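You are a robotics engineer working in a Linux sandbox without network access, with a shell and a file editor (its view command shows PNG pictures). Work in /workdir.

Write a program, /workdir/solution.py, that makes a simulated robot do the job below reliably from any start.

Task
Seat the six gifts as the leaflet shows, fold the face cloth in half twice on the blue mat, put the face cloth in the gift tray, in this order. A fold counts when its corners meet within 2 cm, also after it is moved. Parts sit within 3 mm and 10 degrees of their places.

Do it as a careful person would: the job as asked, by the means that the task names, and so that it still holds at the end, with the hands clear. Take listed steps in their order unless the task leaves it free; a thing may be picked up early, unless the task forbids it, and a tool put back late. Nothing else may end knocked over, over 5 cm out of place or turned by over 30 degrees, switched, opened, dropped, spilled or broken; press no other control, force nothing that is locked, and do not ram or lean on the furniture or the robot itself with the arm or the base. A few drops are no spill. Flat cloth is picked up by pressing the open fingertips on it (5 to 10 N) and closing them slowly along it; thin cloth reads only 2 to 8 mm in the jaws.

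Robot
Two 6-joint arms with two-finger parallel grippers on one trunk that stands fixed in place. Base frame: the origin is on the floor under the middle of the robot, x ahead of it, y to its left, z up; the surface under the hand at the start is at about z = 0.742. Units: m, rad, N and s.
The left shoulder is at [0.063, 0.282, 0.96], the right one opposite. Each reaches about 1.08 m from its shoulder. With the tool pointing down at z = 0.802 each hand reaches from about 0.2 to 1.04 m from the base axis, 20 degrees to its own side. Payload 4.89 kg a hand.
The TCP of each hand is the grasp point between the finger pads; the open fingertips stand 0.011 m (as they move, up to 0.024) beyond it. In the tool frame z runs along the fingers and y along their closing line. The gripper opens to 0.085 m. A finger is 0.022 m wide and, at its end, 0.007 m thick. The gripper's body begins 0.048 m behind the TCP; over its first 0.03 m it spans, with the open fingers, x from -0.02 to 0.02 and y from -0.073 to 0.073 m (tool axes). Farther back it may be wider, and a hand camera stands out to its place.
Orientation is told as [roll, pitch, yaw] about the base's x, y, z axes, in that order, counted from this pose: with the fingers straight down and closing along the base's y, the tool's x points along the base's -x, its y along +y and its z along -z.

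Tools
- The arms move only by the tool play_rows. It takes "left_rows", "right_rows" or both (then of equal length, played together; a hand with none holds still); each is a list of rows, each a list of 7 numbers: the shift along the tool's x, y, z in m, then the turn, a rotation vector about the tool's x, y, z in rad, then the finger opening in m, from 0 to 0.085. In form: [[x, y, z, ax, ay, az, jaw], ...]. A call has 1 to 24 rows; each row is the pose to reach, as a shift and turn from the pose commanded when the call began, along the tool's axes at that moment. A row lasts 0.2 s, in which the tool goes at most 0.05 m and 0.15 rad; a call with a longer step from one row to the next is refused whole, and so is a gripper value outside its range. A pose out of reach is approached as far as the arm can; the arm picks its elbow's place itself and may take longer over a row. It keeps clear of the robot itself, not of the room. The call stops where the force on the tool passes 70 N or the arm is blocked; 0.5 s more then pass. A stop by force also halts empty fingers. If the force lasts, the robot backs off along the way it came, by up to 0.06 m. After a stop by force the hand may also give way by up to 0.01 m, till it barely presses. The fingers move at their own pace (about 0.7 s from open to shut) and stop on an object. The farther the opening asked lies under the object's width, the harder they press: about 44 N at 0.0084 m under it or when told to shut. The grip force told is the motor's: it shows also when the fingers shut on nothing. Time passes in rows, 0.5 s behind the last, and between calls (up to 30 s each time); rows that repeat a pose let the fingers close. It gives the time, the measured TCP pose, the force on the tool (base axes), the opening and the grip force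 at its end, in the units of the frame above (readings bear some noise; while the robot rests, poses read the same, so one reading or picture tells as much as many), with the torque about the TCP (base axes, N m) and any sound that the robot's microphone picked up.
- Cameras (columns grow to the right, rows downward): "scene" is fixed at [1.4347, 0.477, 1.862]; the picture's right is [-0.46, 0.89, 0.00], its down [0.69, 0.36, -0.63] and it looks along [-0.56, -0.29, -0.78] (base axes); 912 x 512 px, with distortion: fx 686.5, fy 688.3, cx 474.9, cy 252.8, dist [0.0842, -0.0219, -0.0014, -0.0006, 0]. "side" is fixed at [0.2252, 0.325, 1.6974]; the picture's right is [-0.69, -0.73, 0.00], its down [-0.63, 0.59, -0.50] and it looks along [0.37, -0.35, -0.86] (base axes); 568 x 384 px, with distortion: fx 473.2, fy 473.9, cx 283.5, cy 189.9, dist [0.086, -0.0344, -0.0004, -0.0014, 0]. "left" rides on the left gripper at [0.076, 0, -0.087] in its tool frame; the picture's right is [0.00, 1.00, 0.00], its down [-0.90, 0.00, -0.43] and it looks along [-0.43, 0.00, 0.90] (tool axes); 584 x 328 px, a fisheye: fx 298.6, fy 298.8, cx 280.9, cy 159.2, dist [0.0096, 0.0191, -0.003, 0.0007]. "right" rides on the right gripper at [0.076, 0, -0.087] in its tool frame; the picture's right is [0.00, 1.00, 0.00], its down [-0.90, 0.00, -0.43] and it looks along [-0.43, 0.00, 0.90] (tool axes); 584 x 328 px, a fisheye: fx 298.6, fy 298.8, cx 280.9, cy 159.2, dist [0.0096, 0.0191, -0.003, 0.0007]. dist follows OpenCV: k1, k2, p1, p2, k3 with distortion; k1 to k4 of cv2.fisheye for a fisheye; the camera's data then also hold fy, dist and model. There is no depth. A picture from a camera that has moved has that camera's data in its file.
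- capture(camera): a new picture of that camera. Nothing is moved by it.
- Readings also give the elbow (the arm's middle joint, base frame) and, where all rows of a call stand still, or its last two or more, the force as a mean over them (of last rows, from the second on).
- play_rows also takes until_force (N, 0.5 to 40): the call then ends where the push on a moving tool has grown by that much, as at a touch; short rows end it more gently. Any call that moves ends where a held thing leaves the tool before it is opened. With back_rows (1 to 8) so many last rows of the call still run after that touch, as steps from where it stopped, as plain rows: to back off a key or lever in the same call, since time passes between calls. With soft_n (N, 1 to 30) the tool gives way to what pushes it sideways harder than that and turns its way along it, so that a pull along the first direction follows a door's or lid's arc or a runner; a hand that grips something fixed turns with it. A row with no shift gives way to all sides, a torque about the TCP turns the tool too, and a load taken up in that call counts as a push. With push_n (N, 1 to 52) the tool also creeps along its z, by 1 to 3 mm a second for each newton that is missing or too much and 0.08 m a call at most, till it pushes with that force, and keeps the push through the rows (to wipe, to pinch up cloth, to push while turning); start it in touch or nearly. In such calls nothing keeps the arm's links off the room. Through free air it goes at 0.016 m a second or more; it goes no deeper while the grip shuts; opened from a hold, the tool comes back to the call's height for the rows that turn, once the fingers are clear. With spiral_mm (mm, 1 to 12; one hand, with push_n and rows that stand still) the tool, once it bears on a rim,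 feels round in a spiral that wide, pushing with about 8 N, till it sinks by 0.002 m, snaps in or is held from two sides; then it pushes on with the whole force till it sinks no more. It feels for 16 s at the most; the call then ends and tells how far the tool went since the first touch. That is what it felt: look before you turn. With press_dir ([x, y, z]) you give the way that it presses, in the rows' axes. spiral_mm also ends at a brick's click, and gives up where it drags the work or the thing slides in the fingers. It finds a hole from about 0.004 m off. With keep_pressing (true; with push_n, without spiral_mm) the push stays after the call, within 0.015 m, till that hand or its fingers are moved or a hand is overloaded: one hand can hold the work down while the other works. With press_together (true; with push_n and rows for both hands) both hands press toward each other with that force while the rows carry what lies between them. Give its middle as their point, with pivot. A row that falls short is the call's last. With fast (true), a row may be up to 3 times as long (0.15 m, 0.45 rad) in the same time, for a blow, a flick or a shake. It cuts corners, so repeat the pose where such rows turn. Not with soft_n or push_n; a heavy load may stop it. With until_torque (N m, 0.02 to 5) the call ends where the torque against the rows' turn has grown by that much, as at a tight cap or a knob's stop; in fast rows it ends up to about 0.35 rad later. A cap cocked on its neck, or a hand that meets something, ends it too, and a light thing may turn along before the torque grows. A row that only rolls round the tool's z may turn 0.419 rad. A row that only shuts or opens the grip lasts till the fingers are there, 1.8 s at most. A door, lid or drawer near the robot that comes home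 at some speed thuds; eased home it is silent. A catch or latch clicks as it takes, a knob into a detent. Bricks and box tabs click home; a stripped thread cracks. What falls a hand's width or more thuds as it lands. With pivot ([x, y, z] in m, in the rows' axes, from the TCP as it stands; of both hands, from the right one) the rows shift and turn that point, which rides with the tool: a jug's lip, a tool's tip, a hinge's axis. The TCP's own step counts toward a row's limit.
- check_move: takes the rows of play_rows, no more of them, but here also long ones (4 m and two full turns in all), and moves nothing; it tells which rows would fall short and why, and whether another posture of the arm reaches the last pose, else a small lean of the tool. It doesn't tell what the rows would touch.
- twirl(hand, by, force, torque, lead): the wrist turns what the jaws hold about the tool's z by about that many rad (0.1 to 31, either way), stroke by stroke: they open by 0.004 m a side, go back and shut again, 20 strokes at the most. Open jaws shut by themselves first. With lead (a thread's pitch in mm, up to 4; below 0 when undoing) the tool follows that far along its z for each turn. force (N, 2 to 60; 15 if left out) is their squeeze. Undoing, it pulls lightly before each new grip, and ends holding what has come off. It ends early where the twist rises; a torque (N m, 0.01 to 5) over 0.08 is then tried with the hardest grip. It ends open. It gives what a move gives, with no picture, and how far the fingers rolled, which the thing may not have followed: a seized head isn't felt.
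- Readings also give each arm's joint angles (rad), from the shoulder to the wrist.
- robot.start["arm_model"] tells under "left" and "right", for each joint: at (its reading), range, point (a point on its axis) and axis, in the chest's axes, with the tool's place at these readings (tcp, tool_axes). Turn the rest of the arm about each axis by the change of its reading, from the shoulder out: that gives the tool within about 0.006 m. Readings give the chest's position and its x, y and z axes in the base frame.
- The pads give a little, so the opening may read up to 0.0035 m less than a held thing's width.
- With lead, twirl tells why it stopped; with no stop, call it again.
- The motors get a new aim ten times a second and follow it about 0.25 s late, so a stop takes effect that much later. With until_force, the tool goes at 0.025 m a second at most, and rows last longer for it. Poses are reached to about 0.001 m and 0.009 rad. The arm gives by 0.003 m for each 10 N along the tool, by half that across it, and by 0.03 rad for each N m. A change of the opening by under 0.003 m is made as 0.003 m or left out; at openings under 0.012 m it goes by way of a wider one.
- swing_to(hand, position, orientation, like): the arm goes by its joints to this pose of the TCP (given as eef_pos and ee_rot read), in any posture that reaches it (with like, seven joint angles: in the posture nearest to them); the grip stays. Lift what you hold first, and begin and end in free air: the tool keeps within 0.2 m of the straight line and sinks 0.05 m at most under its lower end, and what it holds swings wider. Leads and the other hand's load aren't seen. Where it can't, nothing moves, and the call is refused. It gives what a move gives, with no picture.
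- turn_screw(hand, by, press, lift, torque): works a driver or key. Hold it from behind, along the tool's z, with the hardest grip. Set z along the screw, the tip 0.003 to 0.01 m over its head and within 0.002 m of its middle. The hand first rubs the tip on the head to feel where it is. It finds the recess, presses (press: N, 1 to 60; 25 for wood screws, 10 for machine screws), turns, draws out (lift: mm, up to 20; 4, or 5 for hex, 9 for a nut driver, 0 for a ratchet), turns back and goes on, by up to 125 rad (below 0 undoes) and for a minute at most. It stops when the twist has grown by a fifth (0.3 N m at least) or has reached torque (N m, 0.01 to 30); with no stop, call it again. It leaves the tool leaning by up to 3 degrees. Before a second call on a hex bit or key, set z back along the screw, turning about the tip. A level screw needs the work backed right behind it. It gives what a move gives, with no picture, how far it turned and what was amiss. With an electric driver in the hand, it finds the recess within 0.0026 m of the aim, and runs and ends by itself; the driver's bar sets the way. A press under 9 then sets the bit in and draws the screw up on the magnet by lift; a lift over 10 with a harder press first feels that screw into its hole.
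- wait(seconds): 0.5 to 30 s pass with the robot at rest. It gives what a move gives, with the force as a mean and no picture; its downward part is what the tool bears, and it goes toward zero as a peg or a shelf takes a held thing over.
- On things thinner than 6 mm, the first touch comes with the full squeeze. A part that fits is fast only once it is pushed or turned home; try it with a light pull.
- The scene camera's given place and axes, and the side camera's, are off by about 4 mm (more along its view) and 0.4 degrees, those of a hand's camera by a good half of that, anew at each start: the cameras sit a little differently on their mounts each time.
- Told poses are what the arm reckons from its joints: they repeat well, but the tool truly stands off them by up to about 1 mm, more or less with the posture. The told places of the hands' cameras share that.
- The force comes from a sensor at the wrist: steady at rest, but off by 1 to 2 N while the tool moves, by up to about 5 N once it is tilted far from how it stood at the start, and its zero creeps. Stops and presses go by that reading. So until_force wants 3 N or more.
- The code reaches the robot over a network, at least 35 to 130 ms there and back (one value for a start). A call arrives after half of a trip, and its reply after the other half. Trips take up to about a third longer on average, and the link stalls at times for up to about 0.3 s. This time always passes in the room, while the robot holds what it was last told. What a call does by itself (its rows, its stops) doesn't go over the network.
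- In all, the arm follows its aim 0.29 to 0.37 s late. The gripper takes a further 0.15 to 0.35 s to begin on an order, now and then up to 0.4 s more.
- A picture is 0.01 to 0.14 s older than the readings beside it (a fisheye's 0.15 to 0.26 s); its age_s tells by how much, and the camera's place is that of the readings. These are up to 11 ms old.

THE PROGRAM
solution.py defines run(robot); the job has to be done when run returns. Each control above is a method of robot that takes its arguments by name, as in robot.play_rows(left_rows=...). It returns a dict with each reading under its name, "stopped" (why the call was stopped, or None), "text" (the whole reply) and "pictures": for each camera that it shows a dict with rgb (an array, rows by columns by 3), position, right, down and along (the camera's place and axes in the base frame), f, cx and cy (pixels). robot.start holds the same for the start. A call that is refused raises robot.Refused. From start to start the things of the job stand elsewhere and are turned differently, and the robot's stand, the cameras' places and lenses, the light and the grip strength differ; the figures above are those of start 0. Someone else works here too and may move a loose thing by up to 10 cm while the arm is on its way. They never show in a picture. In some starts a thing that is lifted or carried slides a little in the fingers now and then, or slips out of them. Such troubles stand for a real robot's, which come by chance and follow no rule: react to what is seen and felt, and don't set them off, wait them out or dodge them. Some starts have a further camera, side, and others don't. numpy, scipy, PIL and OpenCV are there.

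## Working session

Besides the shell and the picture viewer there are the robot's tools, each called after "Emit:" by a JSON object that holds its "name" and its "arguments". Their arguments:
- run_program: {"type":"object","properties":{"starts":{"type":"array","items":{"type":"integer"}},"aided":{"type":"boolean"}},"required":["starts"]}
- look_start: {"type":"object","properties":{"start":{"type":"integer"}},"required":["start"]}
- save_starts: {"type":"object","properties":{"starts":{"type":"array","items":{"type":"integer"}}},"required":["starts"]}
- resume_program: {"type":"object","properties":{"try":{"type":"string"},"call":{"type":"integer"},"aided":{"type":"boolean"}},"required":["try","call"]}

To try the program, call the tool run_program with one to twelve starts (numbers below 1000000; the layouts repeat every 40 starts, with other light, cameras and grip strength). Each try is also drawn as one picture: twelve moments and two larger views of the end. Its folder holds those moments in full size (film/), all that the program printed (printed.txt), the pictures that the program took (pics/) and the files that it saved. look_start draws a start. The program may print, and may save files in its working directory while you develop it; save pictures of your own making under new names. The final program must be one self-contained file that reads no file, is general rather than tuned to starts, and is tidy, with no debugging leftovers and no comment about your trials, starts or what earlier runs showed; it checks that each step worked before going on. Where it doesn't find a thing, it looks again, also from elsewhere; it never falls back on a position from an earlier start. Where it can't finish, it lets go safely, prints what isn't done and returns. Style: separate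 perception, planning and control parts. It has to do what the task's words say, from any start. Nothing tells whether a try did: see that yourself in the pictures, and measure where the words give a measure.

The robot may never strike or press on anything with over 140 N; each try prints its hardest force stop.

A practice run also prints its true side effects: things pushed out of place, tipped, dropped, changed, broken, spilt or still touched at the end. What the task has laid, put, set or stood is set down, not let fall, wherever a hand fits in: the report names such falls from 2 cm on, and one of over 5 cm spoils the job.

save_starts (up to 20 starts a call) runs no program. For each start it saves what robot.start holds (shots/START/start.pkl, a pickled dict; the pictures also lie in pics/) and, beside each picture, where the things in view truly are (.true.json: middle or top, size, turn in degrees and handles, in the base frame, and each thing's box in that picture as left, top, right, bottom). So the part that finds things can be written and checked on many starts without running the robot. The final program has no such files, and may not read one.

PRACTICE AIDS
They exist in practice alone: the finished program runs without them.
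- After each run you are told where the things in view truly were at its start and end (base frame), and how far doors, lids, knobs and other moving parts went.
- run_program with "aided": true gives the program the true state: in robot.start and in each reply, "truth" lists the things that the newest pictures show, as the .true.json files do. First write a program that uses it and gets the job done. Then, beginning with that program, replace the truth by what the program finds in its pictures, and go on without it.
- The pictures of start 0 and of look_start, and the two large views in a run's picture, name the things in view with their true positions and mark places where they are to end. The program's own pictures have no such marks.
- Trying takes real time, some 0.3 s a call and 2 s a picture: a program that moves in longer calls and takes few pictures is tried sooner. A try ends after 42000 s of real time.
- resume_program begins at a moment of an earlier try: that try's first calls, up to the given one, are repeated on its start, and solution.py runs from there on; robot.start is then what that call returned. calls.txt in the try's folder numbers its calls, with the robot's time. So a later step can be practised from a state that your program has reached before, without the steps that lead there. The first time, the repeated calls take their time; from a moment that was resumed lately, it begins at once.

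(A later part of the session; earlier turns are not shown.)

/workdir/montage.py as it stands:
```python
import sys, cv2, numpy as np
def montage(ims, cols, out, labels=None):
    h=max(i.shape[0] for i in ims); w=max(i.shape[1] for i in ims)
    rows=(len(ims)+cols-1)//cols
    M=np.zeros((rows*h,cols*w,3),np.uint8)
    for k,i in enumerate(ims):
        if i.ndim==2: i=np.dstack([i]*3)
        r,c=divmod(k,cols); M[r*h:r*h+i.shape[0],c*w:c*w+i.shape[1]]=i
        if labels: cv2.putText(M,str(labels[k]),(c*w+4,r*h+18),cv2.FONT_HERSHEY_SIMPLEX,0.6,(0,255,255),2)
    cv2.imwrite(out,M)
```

```bash
cd /workdir; python3 -c "
import json,pickle,glob,numpy as np
from collections import defaultdict
D=defaultdict(list)
for s in range(40):
    T=json.load(open(f'shots/{s}/pics/000_scene.true.json'))['things']
    for t in T:
        if 'size' in t: D[t['name']].append((tuple(t['size']),t.get('tilt')))
for k,v in D.items(): print(k,len(v),set(v))
for s in range(0,40,4):
    T=json.load(open(f'shots/{s}/pics/000_scene.true.json'))['things']
    print([t for t in T if t['name']=='face cloth'])
    d=pickle.load(open(f'shots/{s}/start.pkl','rb'))
    print(d['left_eef_pos'],d['right_eef_pos'],d['left_ee_rot'],{c:(p['rgb'].shape,p['f'],p['model']) for c,p in d['pictures'].items()})
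"

```

```text
gift tray 80 {((0.198, 0.172), None), ((0.21, 0.29, 0.035), 0)}
face cream jar 40 {((0.048, 0.048, 0.036), 0)}
serum bottle 40 {((0.028, 0.075, 0.024), 0)}
eye cream pot 40 {((0.034, 0.034, 0.029), 0)}
lip balm pot 40 {((0.028, 0.028, 0.028), 0)}
guest soap 80 {((0.03, 0.04, 0.025), 0)}
blue mat 40 {((0.744, 0.456), None)}
gift leaflet 38 {((0.42, 0.193, 0.265), 0)}
boxed perfume 35 {((0.056, 0.052, 0.13), 0)}
[{'name': 'face cloth', 'centre': [0.935, -0.052, 0.767], 'corners': [[0.819, -0.072, 0.745], [0.959, -0.112, 0.75], [1.02, -0.021, 0.765], [0.828, -0.027, 0.748]], 'top_z': 0.803, 'own_corners': [[1.011, -0.029, 0.745], [0.892, -0.06, 0.748], [0.819, -0.072, 0.745], [0.959, -0.112, 0.75]], 'lies_open': 0.23, 'box': [309, 293, 386, 384]}]
[0.631, 0.2973, 1.0076] [0.5814, -0.2297, 1.0763] [0.0, 0.0, 0.0] {'scene': ((512, 912, 3), 686.5, 'radial'), 'right': ((328, 584, 3), 298.6, 'fisheye'), 'left': ((328, 584, 3), 298.6, 'fisheye'), 'side': ((384, 568, 3), 473.2, 'radial')}
[{'name': 'face cloth', 'centre': [0.932, -0.08, 0.767], 'corners': [[0.835, -0.127, 0.745], [0.978, -0.135, 0.745], [0.994, -0.021, 0.774], [0.833, -0.074, 0.76]], 'top_z': 0.804, 'own_corners': [[0.998, -0.037, 0.745], [0.89, -0.101, 0.747], [0.835, -0.127, 0.745], [0.978, -0.135, 0.745]], 'lies_open': 0.23, 'box': [304, 270, 372, 355]}]
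[0.5621, 0.2671, 1.0392] [0.678, -0.2353, 1.0361] [0.0, 0.0, 0.0] {'scene': ((512, 912, 3), 504.9, 'radial'), 'right': ((328, 584, 3), 298.6, 'fisheye'), 'left': ((328, 584, 3), 298.6, 'fisheye'), 'side': ((384, 568, 3), 511.6, 'radial')}
[{'name': 'face cloth', 'centre': [0.861, 0.026, 0.768], 'corners': [[0.738, 0.017, 0.745], [0.941, 0.002, 0.758], [0.917, 0.082, 0.757], [0.753, 0.059, 0.753]], 'top_z': 0.803, 'own_corners': [[0.936, 0.036, 0.745], [0.816, 0.018, 0.745], [0.738, 0.017, 0.745], [0.904, -0.023, 0.773]], 'lies_open': 0.24, 'box': [352, 283, 432, 373]}]
[0.6036, 0.277, 1.0787] [0.6133, -0.2616, 1.0159] [0.0, 0.0, 0.0] {'scene': ((512, 912, 3), 492.5, 'radial'), 'right': ((328, 584, 3), 298.6, 'fisheye'), 'left': ((328, 584, 3), 298.6, 'fisheye'), 'side': ((384, 568, 3), 511.6, 'radial')}
[{'name': 'face cloth', 'centre': [0.893, 0.249, 0.771], 'corners': [[0.814, 0.17, 0.745], [0.964, 0.257, 0.745], [0.915, 0.325, 0.758], [0.797, 0.211, 0.749]], 'top_z': 0.811, 'own_corners': [[0.947, 0.3, 0.745], [0.865, 0.208, 0.747], [0.814, 0.17, 0.745], [0.953, 0.222, 0.759]], 'lies_open': 0.23, 'box': [341, 130, 439, 207]}]
[0.5488, 0.3607, 1.0673] [0.5485, -0.1145, 1.0447] [0.0, 0.0, 0.0] {'scene': ((512, 912, 3), 686.5, 'radial'), 'right': ((328, 584, 3), 298.6, 'fisheye'), 'left': ((328, 584, 3), 298.6, 'fisheye'), 'side': ((384, 568, 3), 358.0, 'radial')}
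[{'name': 'face cloth', 'centre': [0.868, 0.16, 0.768], 'corners': [[0.953, 0.081, 0.745], [0.837, 0.234, 0.76], [0.786, 0.183, 0.759], [0.91, 0.064, 0.747]], 'top_z': 0.808, 'own_corners': [[0.811, 0.214, 0.745], [0.907, 0.133, 0.748], [0.953, 0.081, 0.745], [0.893, 0.218, 0.766]], 'lies_open': 0.24, 'box': [452, 425, 598, 511]}]
[0.6435, 0.1633, 1.0208] [0.5863, -0.2612, 1.0482] [0.002, -0.002, 0.0] {'scene': ((512, 912, 3), 646.0, 'radial'), 'right': ((328, 584, 3), 298.6, 'fisheye'), 'left': ((328, 584, 3), 298.6, 'fisheye'), 'side': ((384, 568, 3), 511.6, 'radial')}
[{'name': 'face cloth', 'centre': [0.856, 0.003, 0.769], 'corners': [[0.75, -0.032, 0.745], [0.928, -0.024, 0.745], [0.928, 0.058, 0.761], [0.757, 0.025, 0.755]], 'top_z': 0.802, 'own_corners': [[0.925, 0.024, 0.745], [0.817, -0.013, 0.745], [0.75, -0.032, 0.745], [0.89, -0.053, 0.767]], 'lies_open': 0.25, 'box': [350, 275, 425, 363]}]
[0.6544, 0.2565, 1.0725] [0.7026, -0.2594, 1.0038] [0.0, 0.0, 0.0] {'scene': ((512, 912, 3), 507.6, 'radial'), 'right': ((328, 584, 3), 298.6, 'fisheye'), 'left': ((328, 584, 3), 298.6, 'fisheye'), 'side': ((384, 568, 3), 511.6, 'radial')}
[{'name': 'face cloth', 'centre': [0.924, -0.258, 0.766], 'corners': [[0.8, -0.268, 0.745], [0.985, -0.313, 0.747], [1.007, -0.219, 0.753], [0.836, -0.207, 0.767]], 'top_z': 0.811, 'own_corners': [[1.001, -0.268, 0.745], [0.881, -0.281, 0.749], [0.8, -0.268, 0.745], [0.956, -0.301, 0.787]], 'lies_open': 0.26, 'box': [274, 267, 372, 358]}]
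[0.5557, 0.0711, 1.0624] [0.6247, -0.4594, 1.0297] [0.0, 0.0, -0.002] {'scene': ((512, 912, 3), 548.7, 'radial'), 'right': ((328, 584, 3), 298.6, 'fisheye'), 'left': ((328, 584, 3), 298.6, 'fisheye'), 'side': ((384, 568, 3), 511.6, 'radial')}
[{'name': 'face cloth', 'centre': [0.892, -0.152, 0.768], 'corners': [[0.778, -0.185, 0.745], [0.962, -0.165, 0.745], [0.956, -0.102, 0.782], [0.781, -0.141, 0.754]], 'top_z': 0.805, 'own_corners': [[0.96, -0.117, 0.745], [0.848, -0.168, 0.748], [0.778, -0.185, 0.745], [0.932, -0.207, 0.745]], 'lies_open': 0.23, 'box': [356, 288, 424, 375]}]
[0.6184, 0.1957, 1.0471] [0.5598, -0.4378, 1.0676] [0.0, -0.001, -0.002] {'scene': ((512, 912, 3), 461.9, 'radial'), 'right': ((328, 584, 3), 298.6, 'fisheye'), 'left': ((328, 584, 3), 298.6, 'fisheye'), 'side': ((384, 568, 3), 511.6, 'radial')}
[{'name': 'face cloth', 'centre': [0.839, 0.198, 0.769], 'corners': [[0.771, 0.098, 0.745], [0.912, 0.232, 0.745], [0.841, 0.278, 0.768], [0.747, 0.137, 0.748]], 'top_z': 0.807, 'own_corners': [[0.877, 0.263, 0.745], [0.822, 0.159, 0.748], [0.771, 0.098, 0.745], [0.895, 0.195, 0.764]], 'lies_open': 0.23, 'box': [274, 192, 386, 270]}]
[0.5005, 0.2514, 1.074] [0.6845, -0.3414, 1.0067] [0.0, 0.0, 0.0] {'scene': ((512, 912, 3), 686.5, 'radial'), 'right': ((328, 584, 3), 298.6, 'fisheye'), 'left': ((328, 584, 3), 298.6, 'fisheye'), 'side': ((384, 568, 3), 356.6, 'radial')}
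[{'name': 'face cloth', 'centre': [0.891, -0.079, 0.764], 'corners': [[0.764, -0.074, 0.745], [0.966, -0.125, 0.758], [0.968, -0.037, 0.76], [0.787, -0.033, 0.749]], 'top_z': 0.802, 'own_corners': [[0.967, -0.091, 0.745], [0.845, -0.086, 0.747], [0.764, -0.074, 0.745], [0.922, -0.125, 0.777]], 'lies_open': 0.27, 'box': [284, 153, 375, 249]}]
[0.6639, 0.2051, 1.0227] [0.5062, -0.3141, 1.0051] [0.0, 0.0, 0.0] {'scene': ((512, 912, 3), 686.5, 'radial'), 'right': ((328, 584, 3), 298.6, 'fisheye'), 'left': ((328, 584, 3), 298.6, 'fisheye'), 'side': ((384, 568, 3), 364.7, 'radial')}
```

```bash
cd /workdir; cat > dev.py <<'E'
import json,pickle,numpy as np,cv2
from montage import montage
np.set_printoptions(precision=4,suppress=True,linewidth=200)
def load(s): return pickle.load(open(f'/workdir/shots/{s}/start.pkl','rb'))
def truth(s):
    out=[]
    for c in ['scene','side','left','right']:
        try: T=json.load(open(f'/workdir/shots/{s}/pics/000_{c}.true.json'))['things']
        except FileNotFoundError: continue
        for t in T:
            if not any(o['name']==t['name'] and o.get('centre')==t.get('centre') and o.get('top')==t.get('top') for o in out): out.append(t)
    return out
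def get(T,n): return [t for t in T if t['name']==n]
def project(p,P):
    P=np.asarray(P,float); d=P-np.asarray(p['position'])
    x=d@np.asarray(p['right']); y=d@np.asarray(p['down']); z=d@np.asarray(p['along'])
    k=p['dist']
    if p['model']=='fisheye':
        r=np.hypot(x,y); th=np.arctan2(r,z); t2=th*th
        s=th*(1+t2*(k[0]+t2*(k[1]+t2*(k[2]+t2*k[3]))))/np.maximum(r,1e-9)
        a,b=x*s,y*s
    else:
        z=np.maximum(z,1e-3); a,b=x/z,y/z; r2=np.minimum(a*a+b*b,2.0); g=1+r2*(k[0]+r2*(k[1]+r2*k[4]))
        a,b=a*g+2*k[2]*a*b+k[3]*(r2+2*a*a), b*g+k[2]*(r2+2*b*b)+2*k[3]*a*b
    return np.stack([p['f']*a+p['cx'],p['fy']*b+p['cy']],-1)
def rect(p,o,ex,ey,w,h,res):
    u,v=np.meshgrid((np.arange(int(w/res))+.5)*res-w/2,(np.arange(int(h/res))+.5)*res-h/2)
    P=np.asarray(o)+u[...,None]*np.asarray(ex)+v[...,None]*np.asarray(ey)
    q=project(p,P).astype(np.float32)
    return cv2.remap(np.ascontiguousarray(p['rgb'][:,:,::-1]),q[...,0],q[...,1],cv2.INTER_CUBIC)
def loadpic(path):
    p=json.load(open(path[:-4]+'.json')); p['rgb']=cv2.imread(path)[:,:,::-1].copy()
    for k in ['position','right','down','along','dist']: p[k]=np.array(p[k],float)
    return p
E
python3 -c "
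from dev import *
ims=[]
for s in range(40):
    d=load(s);T=truth(s); m=get(T,'blue mat')[0]; c=get(T,'face cloth')[0]
    a=np.radians(m['yaw']+180); ex=np.array([np.cos(a),np.sin(a),0]); ey=np.array([np.sin(a),-np.cos(a),0])
    o=np.array(c['centre']); o[2]=0.75
    im=rect(d['pictures']['scene'],o,ex,ey,0.32,0.22,0.001)
    for k,q in enumerate(c['own_corners']):
        q=np.array(q)-o; cv2.putText(im,str(k),(int(q@ex*1000+160)-3,int(q@ey*1000+110)+3),0,0.4,(0,255,0),1)
    ims.append(im)
montage(ims,6,'v/cl.png',list(range(40)))
"
```

```text
(no output)
```

View /workdir/v/cl.png

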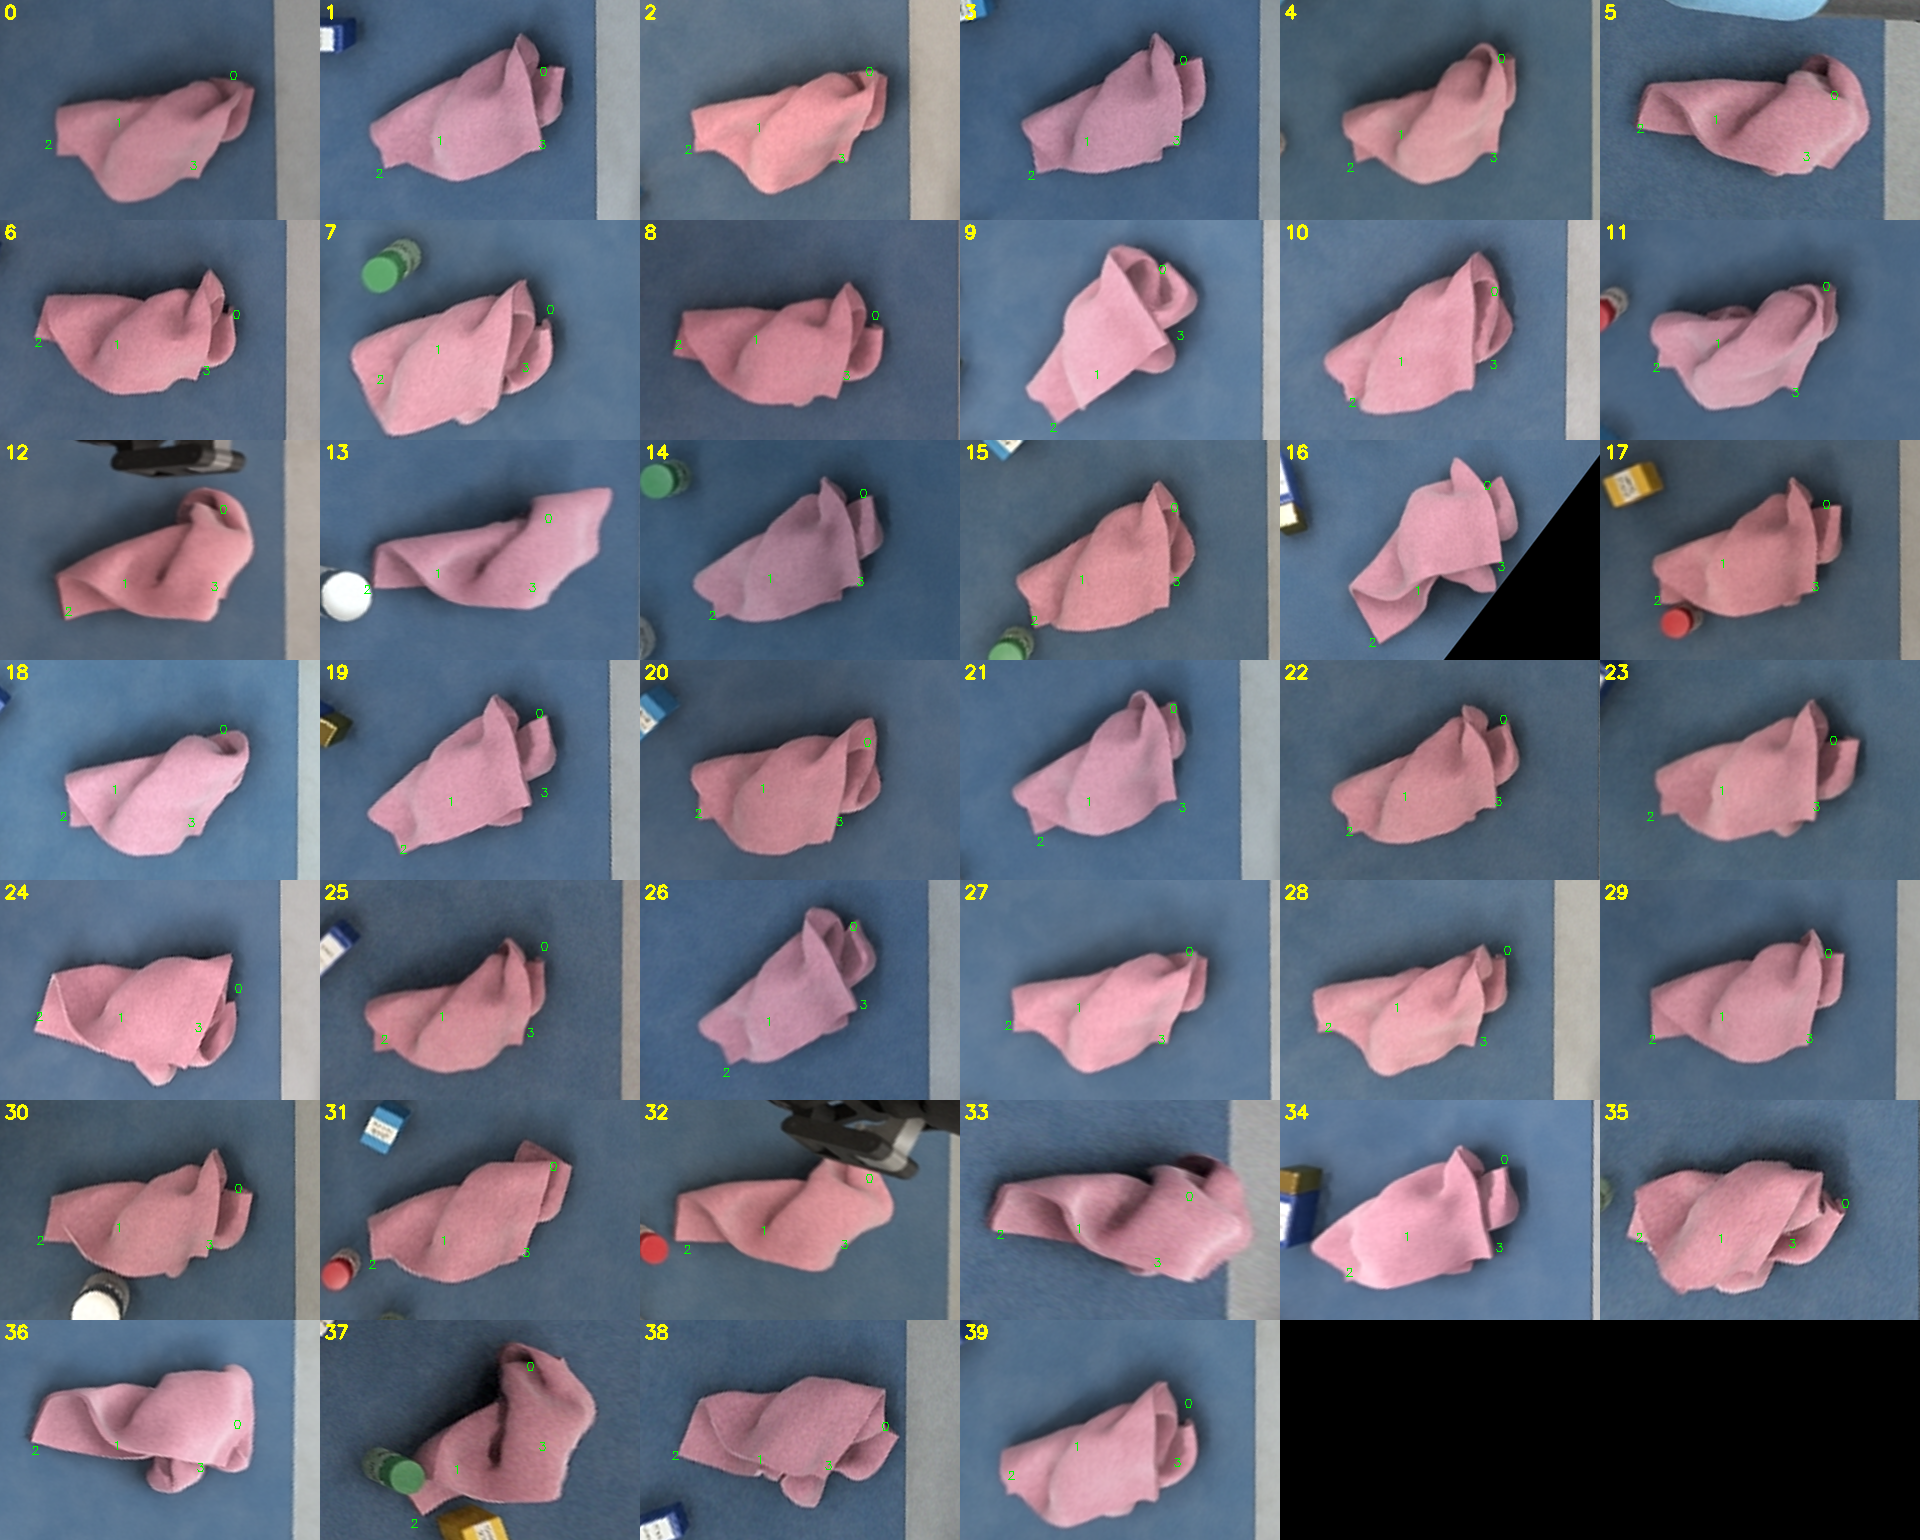

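```bash
cd /workdir; python3 -c "
from dev import *
ims=[];L=[]
for s in range(40):
    d=load(s);T=truth(s); l=get(T,'gift leaflet')
    if not l: print(s,'none');continue
    l=l[0]
    a=np.radians(l['yaw']); ex=np.array([np.cos(a),np.sin(a),0]); n=np.array([np.sin(a),-np.cos(a),0])
    t=np.radians(62); ey=n*np.cos(t)-np.array([0,0,np.sin(t)])
    o=np.array(l['centre'])+n*0.026
    nn=np.cross(ey,ex)
    best=max(['scene','side'],key=lambda c:(lambda p:p['f']**2*abs((p['position']-o)@nn)/np.linalg.norm(p['position']-o)**3)(d['pictures'][c]))
    ims.append(rect(d['pictures'][best],o,ex,ey,0.44,0.31,0.001));L.append(s)
montage(ims[:20],4,'v/lf0.png',L[:20]);montage(ims[20:],4,'v/lf1.png',L[20:])
"
```

```text
13 none
16 none
```

View /workdir/v/lf0.png

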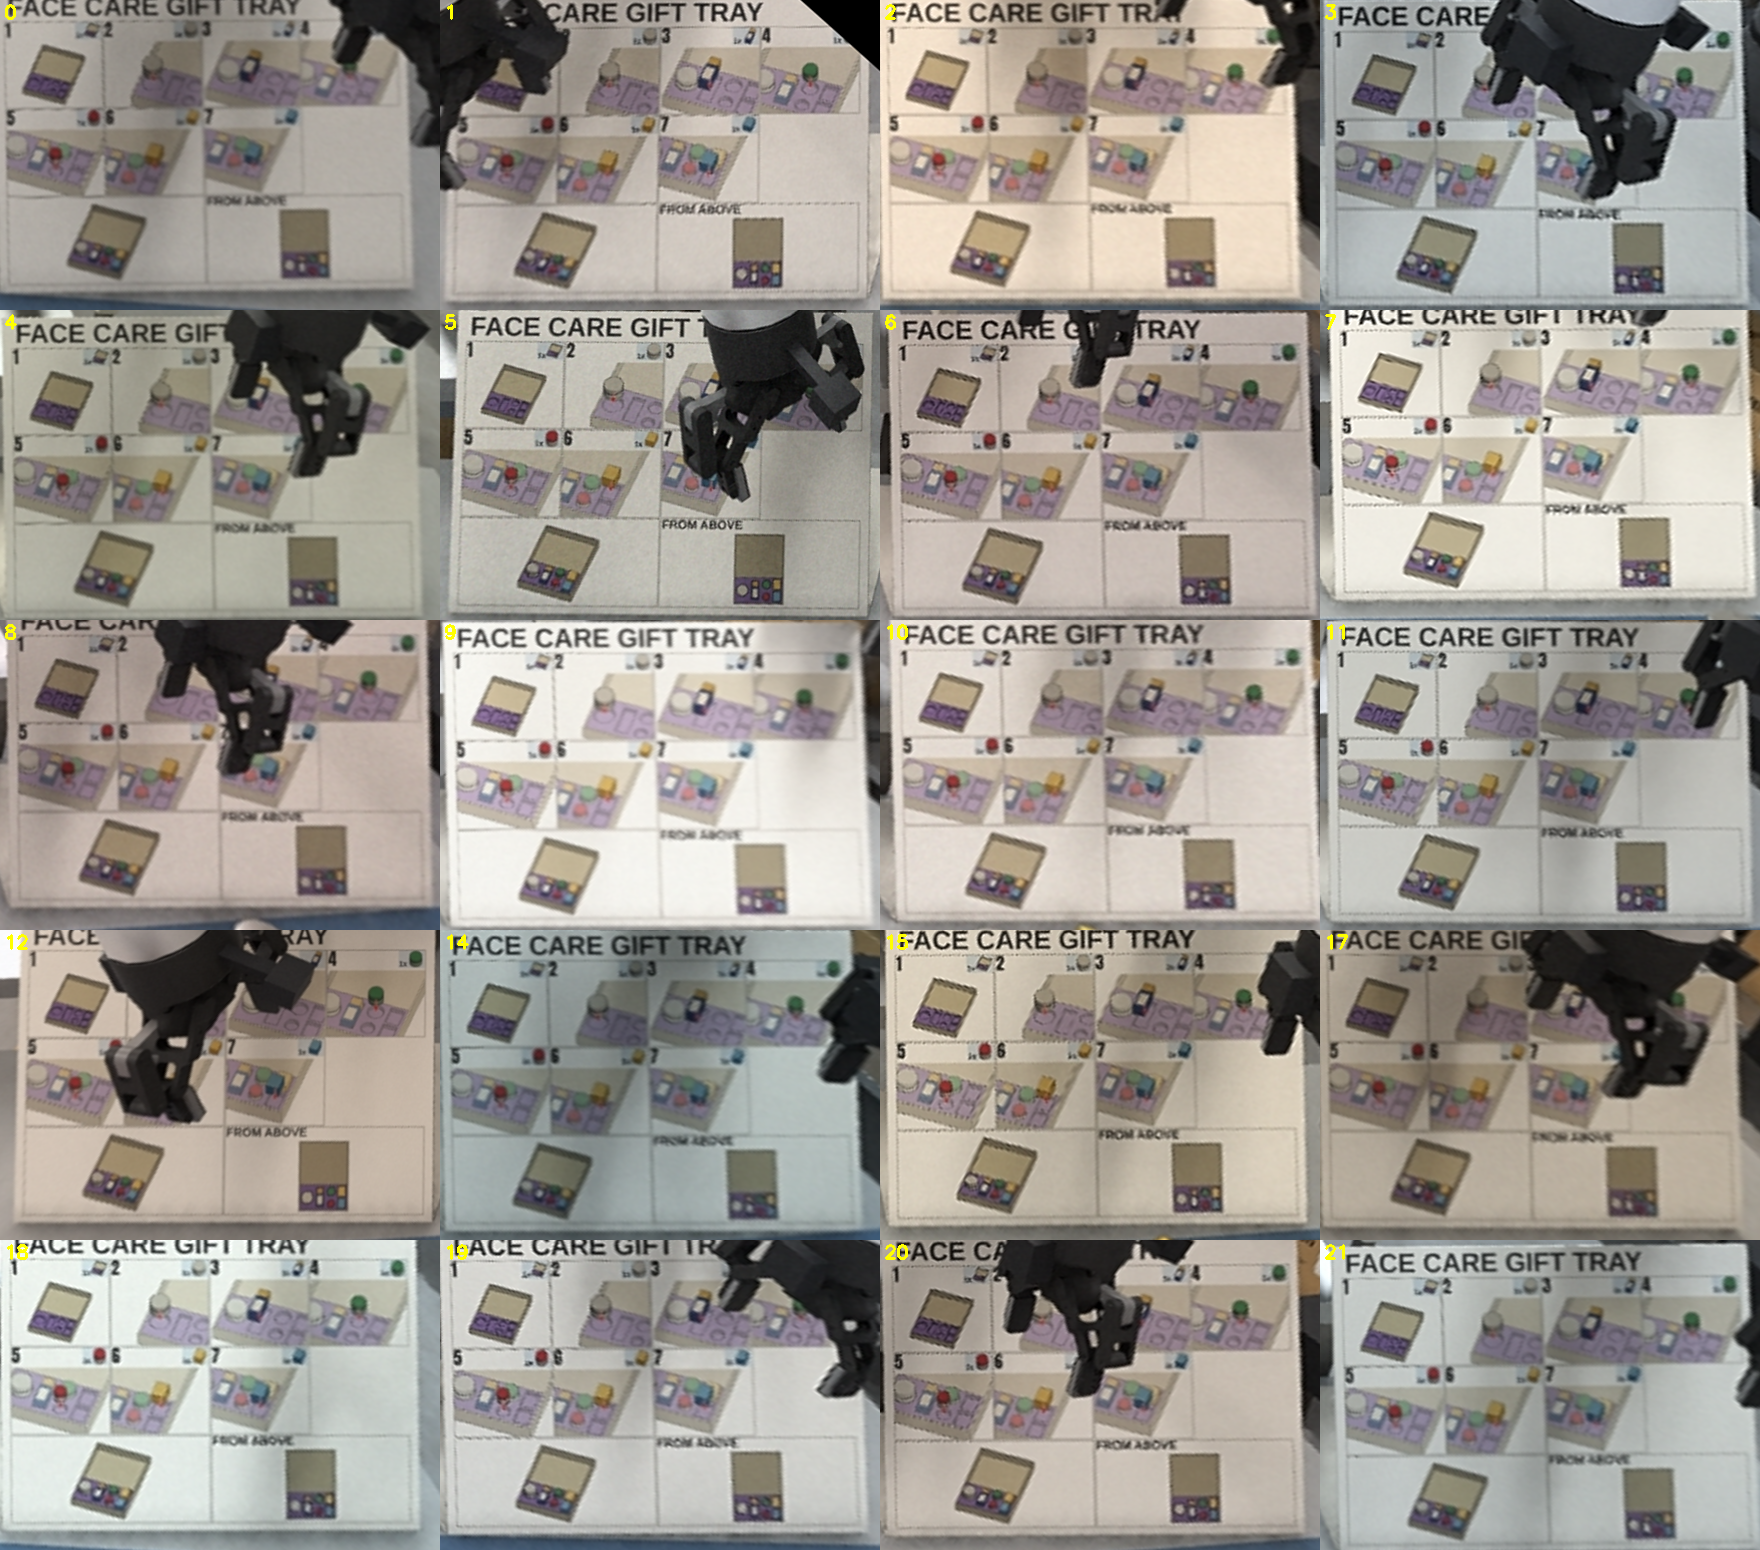

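```bash
cd /workdir; python3 -c "
from dev import *
im=cv2.imread('v/lf1.png'); cv2.imwrite('v/lf1s.png',cv2.resize(im,None,fx=.6,fy=.6,interpolation=cv2.INTER_AREA))
ims=[];L=[]
for s in [13,16,25]:
    d=load(s)
    for c in ['scene','side']:
        ims.append(d['pictures'][c]['rgb'][:,:,::-1]);L.append(f'{s}{c}')
    print(s,d['left_eef_pos'],d['right_eef_pos'],d['pictures']['side']['position'],d['pictures']['scene']['position'])
montage(ims,2,'v/m0.png',L)
im=cv2.imread('v/m0.png'); cv2.imwrite('v/m0.png',im[:,:912+568])
"
```

```text
13 [0.4737, 0.4799, 1.0271] [0.5584, -0.0462, 0.9903] [ 0.2976 -0.8122  2.1501] [ 0.749  -0.4167  1.5813]
16 [0.6435, 0.1633, 1.0208] [0.5863, -0.2612, 1.0482] [ 0.4909 -0.6524  1.6012] [1.1994 0.3841 1.6462]
25 [0.5534, 0.0878, 1.071] [0.5968, -0.3919, 1.035] [ 1.2536 -0.4208  1.7172] [1.4445 0.3152 2.0021]
```

View /workdir/v/lf1s.png

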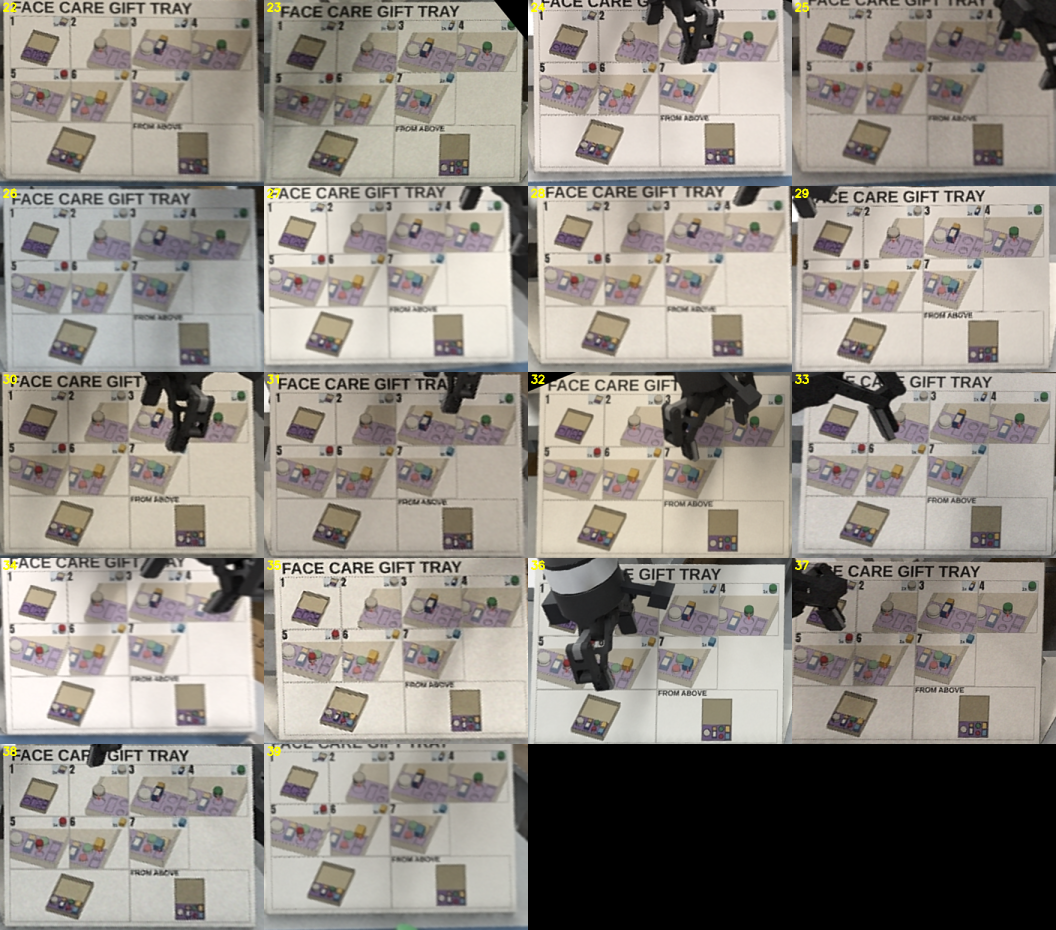

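View /workdir/v/m0.png

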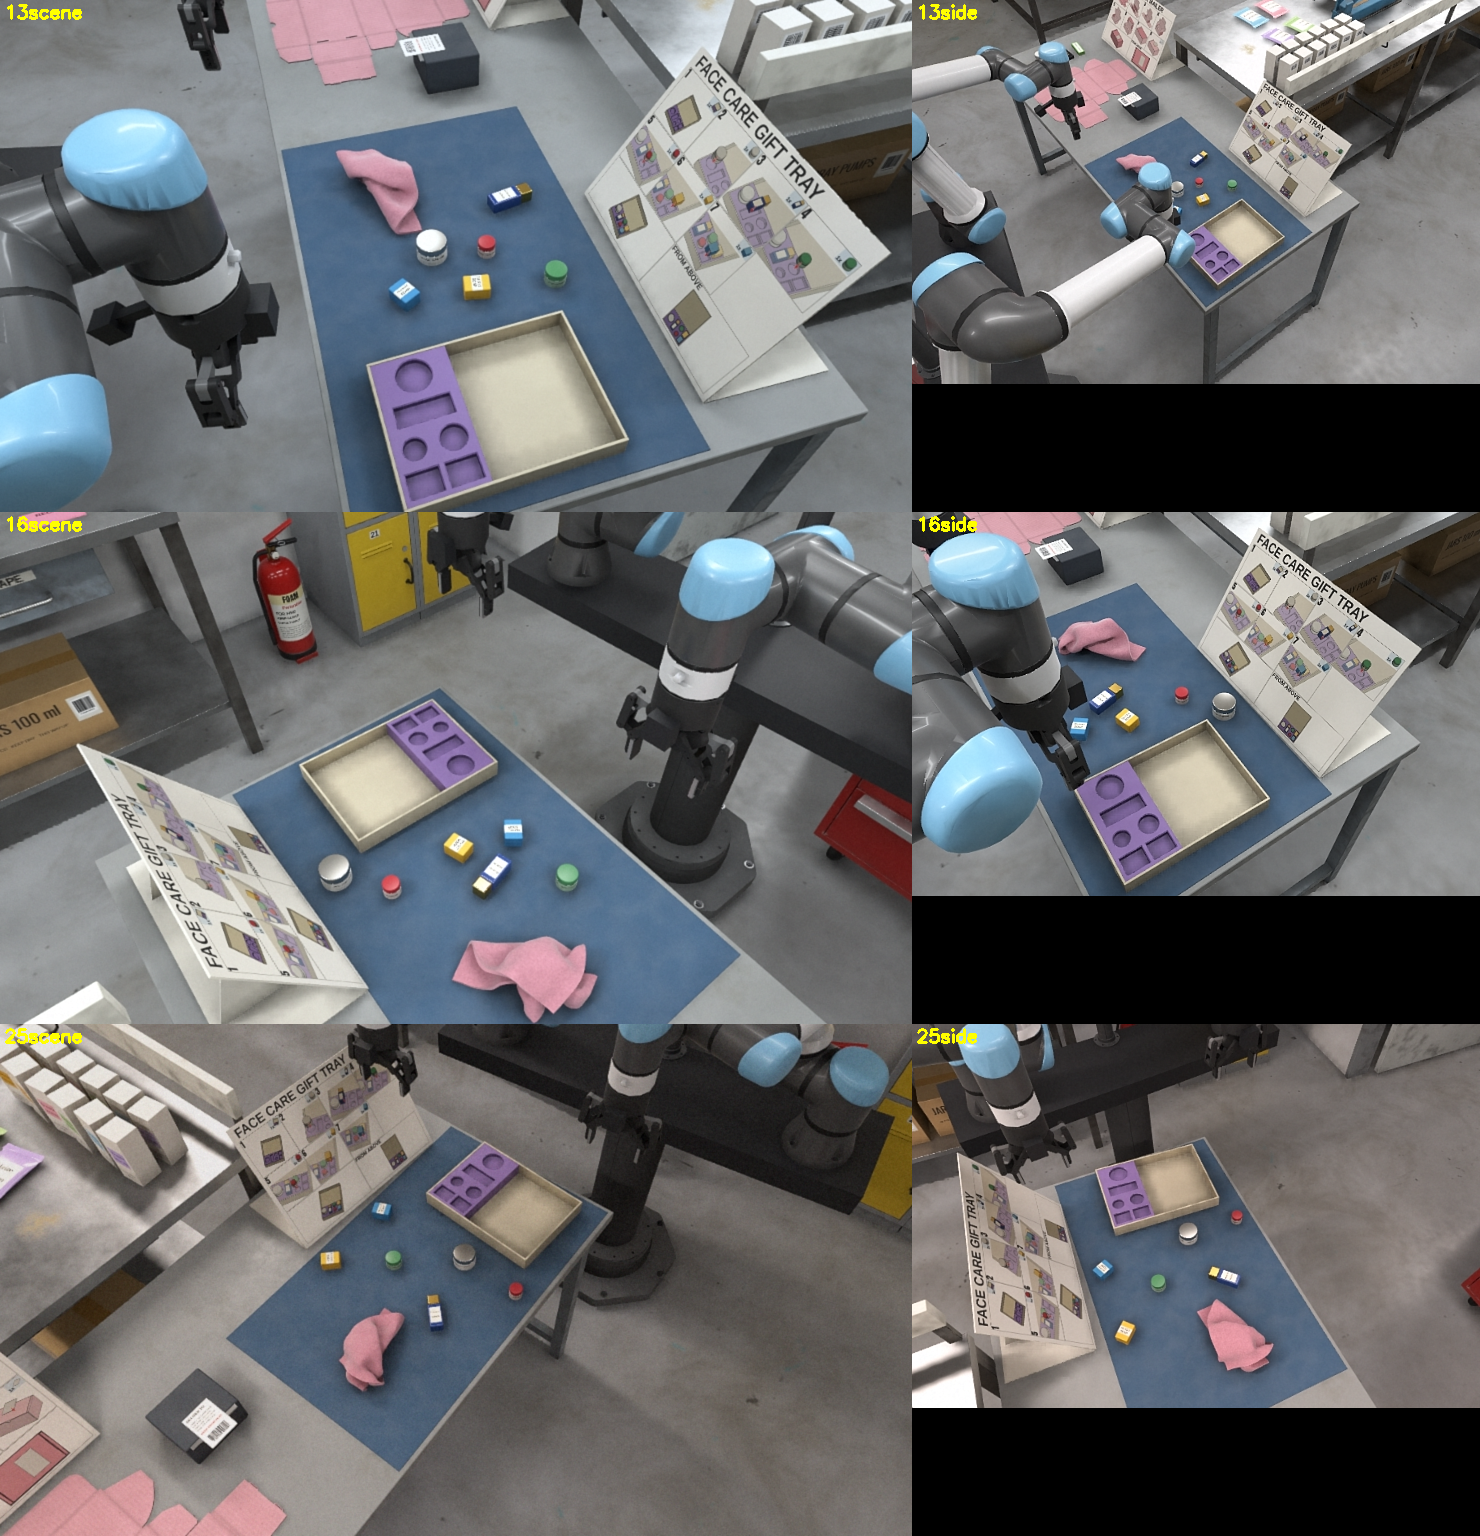

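```bash
cd /workdir; mkdir -p exp; cat > exp/base.py <<'E'
import numpy as np, cv2, time, pickle
from scipy.spatial.transform import Rotation as Rot
np.set_printoptions(precision=4,suppress=True,linewidth=200)
R0=np.diag([-1.,1,-1])
def down(yaw,pitch=0.,roll=0.):
    return Rot.from_euler('xyz',[roll,pitch,yaw]).as_matrix()@R0
class Rig:
    def __init__(s,robot):
        s.robot=robot; s.st=robot.start; s.truth=robot.start.get('truth')
        s.jaw={h:min(.085,max(0,s.st[h+'_width'])) for h in ('left','right')}
        for h in s.jaw:
            if s.st[h+'_grip_force']>5: s.jaw[h]=0.
    def upd(s,r):
        if 'left_eef_pos' in r: s.st=r
        if r.get('truth'): s.truth=r['truth']
        return r
    def pos(s,h): return np.array(s.st[h+'_eef_pos'])
    def rot(s,h): return Rot.from_euler('xyz',s.st[h+'_ee_rot']).as_matrix()@R0
    def get(s,n): return [t for t in s.truth if t['name']==n]
    def cap(s,c):
        r=s.upd(s.robot.capture(camera=c)); return r['pictures'][c]
    def play(s,paths,**kw):
        n=len(next(iter(paths.values()))); r=None
        for i in range(0,n,24):
            a={}
            for h,path in paths.items():
                p,R=s.pos(h),s.rot(h)
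                a[h+'_rows']=[[*map(float,R.T@(q-p)),*map(float,Rot.from_matrix(R.T@Q).as_rotvec()),float(j)] for q,Q,j in path[i:i+24]]
                s.jaw[h]=a[h+'_rows'][-1][6]
            r=s.upd(s.robot.play_rows(**a,**kw))
            if r['stopped']: print('  stopped:',r['stopped']); break
        return r
    def line(s,h,p,R,jaw,n):
        p0,Q=s.pos(h),s.rot(h); p=p0 if p is None else np.array(p,float); R=Q if R is None else R
        v=Rot.from_matrix(Q.T@R).as_rotvec(); jaw=s.jaw[h] if jaw is None else jaw
        return [(p0+(p-p0)*k/n,Q@Rot.from_rotvec(v*k/n).as_matrix(),jaw) for k in range(1,n+1)]
    def count(s,h,p,R,step,astep):
        d=0 if p is None else np.linalg.norm(np.array(p)-s.pos(h)); a=0 if R is None else Rot.from_matrix(s.rot(h).T@R).magnitude()
        return max(1,int(np.ceil(max(d/step,a/astep))))
    def move(s,h,p=None,R=None,jaw=None,step=.04,astep=.13,**kw):
        return s.play({h:s.line(h,p,R,jaw,s.count(h,p,R,step,astep))},**kw)
    def move2(s,goals,step=.04,astep=.13,**kw):
        n=max(s.count(h,g[0],g[1],step,astep) for h,g in goals.items())
        return s.play({h:s.line(h,g[0],g[1],g[2] if len(g)>2 else None,n) for h,g in goals.items()},**kw)
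    def show(s,h,tag=''):
        st=s.st; print(tag,'t',st['time'],h,st[h+'_eef_pos'],st[h+'_ee_rot'],'F',st[h+'_ft_force'],'w',st[h+'_width'],'g',st[h+'_grip_force'])
    def look(s,h,target,dist,yaw,tilt=0.):
        R=down(yaw,np.radians(25.5)-tilt); al=R@np.array([-.431,0,.9024])
        s.move(h,np.array(target)-al*dist-R@np.array([.076,0,-.087]),R); return s.cap(h)
E
cat > exp/e1.py <<'E'
def run(robot):
    g=Rig(robot); t0=time.time()
    print(robot.start['truth'])
    r=g.move('right',[0.45,-0.45,1.2]); print(r['text']); print(r.keys(), list(r['pictures']))
    g.move('left',[0.55,0.05,1.0])
    g.look('left',[0.455,0.125,0.76],0.22,np.radians(-8))
    g.look('left',[0.443,0.04,0.76],0.32,np.radians(-8))
    print(g.st['text'])
    g.look('left',[0.697,0.05,0.76],0.2,0)
    g.look('left',[0.697,0.05,0.76],0.2,0,0.8)
    g.move('left',[0.55,0.0,1.0],down(-np.pi/2))
    g.look('left',[0.56,-0.18,0.76],0.22,-np.pi/2,0.4)
    for x,y,z in [(0.50,-0.31,0.78),(0.70,-0.32,0.78),(0.68,-0.36,0.88),(0.53,-0.36,0.89)]:
        g.look('left',[x,y,z],0.17,np.radians(-93),np.radians(50))
    print(robot.check_move(left_rows=[[-1.0,0,0,0,0,0,0.08]]))
    print('real',time.time()-t0, g.st['time'])
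E
cat exp/base.py exp/e1.py > solution.py
```

```text
(no output)
```

Emit:
{"name": "run_program", "arguments": {"starts": [0], "aided": true}}

```text
start 0: the program ran to its end; ended at 24 s after 22 calls; force stops 0; side effects: none; picture: runs/003_start0/film.png
truly, at the start (base frame, m): gift tray middle [0.443, 0.038, 0.759], turned 172.0 degrees; face cream jar middle [0.683, -0.199, 0.76], turned -101.0 degrees; serum bottle middle [0.699, -0.042, 0.754], turned 9.0 degrees; eye cream pot middle [0.701, 0.15, 0.756], turned -114.0 degrees; lip balm pot middle [0.564, -0.177, 0.756], turned 61.0 degrees; guest soap middle [0.459, -0.174, 0.754], turned -32.0 degrees; guest soap middle [0.695, 0.071, 0.754], turned -1.0 degrees; face cloth middle [0.935, -0.052, 0.767], its own corners [[1.011, -0.029, 0.745], [0.892, -0.06, 0.748], [0.819, -0.072, 0.745], [0.959, -0.112, 0.75]], 23% lying open; blue mat top [0.664, -0.048, 0.742], turned 172.0 degrees; gift tray top [0.435, -0.014, 0.746], turned 172.0 degrees; gift leaflet middle [0.596, -0.383, 0.873], turned 177.0 degrees
truly, at the end (base frame, m): gift tray middle [0.443, 0.038, 0.759], turned 172.0 degrees; face cream jar middle [0.683, -0.199, 0.76], turned -101.0 degrees; serum bottle middle [0.699, -0.042, 0.754], turned 9.0 degrees; eye cream pot middle [0.701, 0.15, 0.756], turned -114.0 degrees; lip balm pot middle [0.564, -0.177, 0.756], turned 61.0 degrees; guest soap middle [0.459, -0.174, 0.754], turned -32.0 degrees; guest soap middle [0.695, 0.071, 0.754], turned -1.0 degrees; face cloth middle [0.935, -0.052, 0.767], its own corners [[1.011, -0.029, 0.745], [0.892, -0.06, 0.748], [0.819, -0.072, 0.745], [0.959, -0.112, 0.75]], 23% lying open; blue mat top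 [0.664, -0.048, 0.742], turned 172.0 degrees; gift tray top [0.435, -0.014, 0.746], turned 172.0 degrees; gift leaflet middle [0.596, -0.383, 0.873], turned 177.0 degrees; boxed perfume middle [0.739, -0.653, 0.925], turned 89.0 degrees; boxed perfume middle [0.812, -0.661, 0.925], turned 87.0 degrees; boxed perfume middle [0.729, -0.725, 0.925], turned 86.0 degrees
 0.0, 1.0]]
{'stopped': None, 'text': 'left hand would fall short: row 1 (row 1: joint 3 at its end (1 is at the shoulder); short by 0.89 m and 0.0 rad; no clear posture reaches the last pose from here)', 'left hand would fall short': 'row 1 (row 1: joint 3 at its end (1 is at the shoulder); short by 0.89 m and 0.0 rad; no clear posture reaches the last pose from here)', 'truth': [{'name': 'gift tray', 'centre': [0.443, 0.038, 0.759], 'size': [0.21, 0.29, 0.035], 'yaw': 172.0, 'tilt': 0, 'foot_top_z': [0.742, 0.777]}, {'name': 'face cream jar', 'centre': [0.683, -0.199, 0.76], 'size': [0.048, 0.048, 0.036], 'yaw': -101.0, 'tilt': 0, 'foot_top_z': [0.742, 0.778]}, {'name': 'serum bottle', 'centre': [0.699, -0.042, 0.754], 'size': [0.028, 0.075, 0.024], 'yaw': 9.0, 'tilt': 0, 'foot_top_z': [0.742, 0.766]}, {'name': 'eye cream pot', 'centre': [0.701, 0.15, 0.756], 'size': [0.034, 0.034, 0.029], 'yaw': -114.0, 'tilt': 0, 'foot_top_z': [0.742, 0.771]}, {'name': 'lip balm pot', 'centre': [0.564, -0.177, 0.756], 'size': [0.028, 0.028, 0.028], 'yaw': 61.0, 'tilt': 0, 'foot_top_z': [0.742, 0.77]}, {'name': 'guest soap', 'centre': [0.459, -0.174, 0.754], 'size': [0.03, 0.04, 0.025], 'yaw': -32.0, 'tilt': 0, 'foot_top_z': [0.742, 0.767]}, {'name': 'guest soap', 'centre': [0.695, 0.071, 0.754], 'size': [0.03, 0.04, 0.025], 'yaw': -1.0, 'tilt': 0, 'foot_top_z': [0.742, 0.767]}, {'name': 'face cloth', 'centre': [0.935, -0.052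, 0.767], 'corners': [[0.819, -0.072, 0.745], [0.959, -0.112, 0.75], [1.02, -0.021, 0.765], [0.828, -0.027, 0.748]], 'top_z': 0.803, 'own_corners': [[1.011, -0.029, 0.745], [0.892, -0.06, 0.748], [0.819, -0.072, 0.745], [0.959, -0.112, 0.75]], 'lies_open': 0.23}, {'name': 'blue mat', 'top': [0.664, -0.048, 0.742], 'size': [0.744, 0.456], 'yaw': 172.0}, {'name': 'gift tray', 'top': [0.435, -0.014, 0.746], 'size': [0.198, 0.172], 'yaw': 172.0}, {'name': 'gift leaflet', 'centre': [0.596, -0.383, 0.873], 'size': [0.42, 0.193, 0.265], 'yaw': 177.0, 'tilt': 0, 'foot_top_z': [0.74, 1.005]}, {'name': 'boxed perfume', 'centre': [0.739, -0.653, 0.925], 'size': [0.056, 0.052, 0.13], 'yaw': 89.0, 'tilt': 0, 'foot_top_z': [0.86, 0.99]}, {'name': 'boxed perfume', 'centre': [0.812, -0.661, 0.925], 'size': [0.056, 0.052, 0.13], 'yaw': 87.0, 'tilt': 0, 'foot_top_z': [0.86, 0.99]}, {'name': 'boxed perfume', 'centre': [0.729, -0.725, 0.925], 'size': [0.056, 0.052, 0.13], 'yaw': 86.0, 'tilt': 0, 'foot_top_z': [0.86, 0.99]}], 'pictures': {}}
real 23.75599431991577 24.2
```

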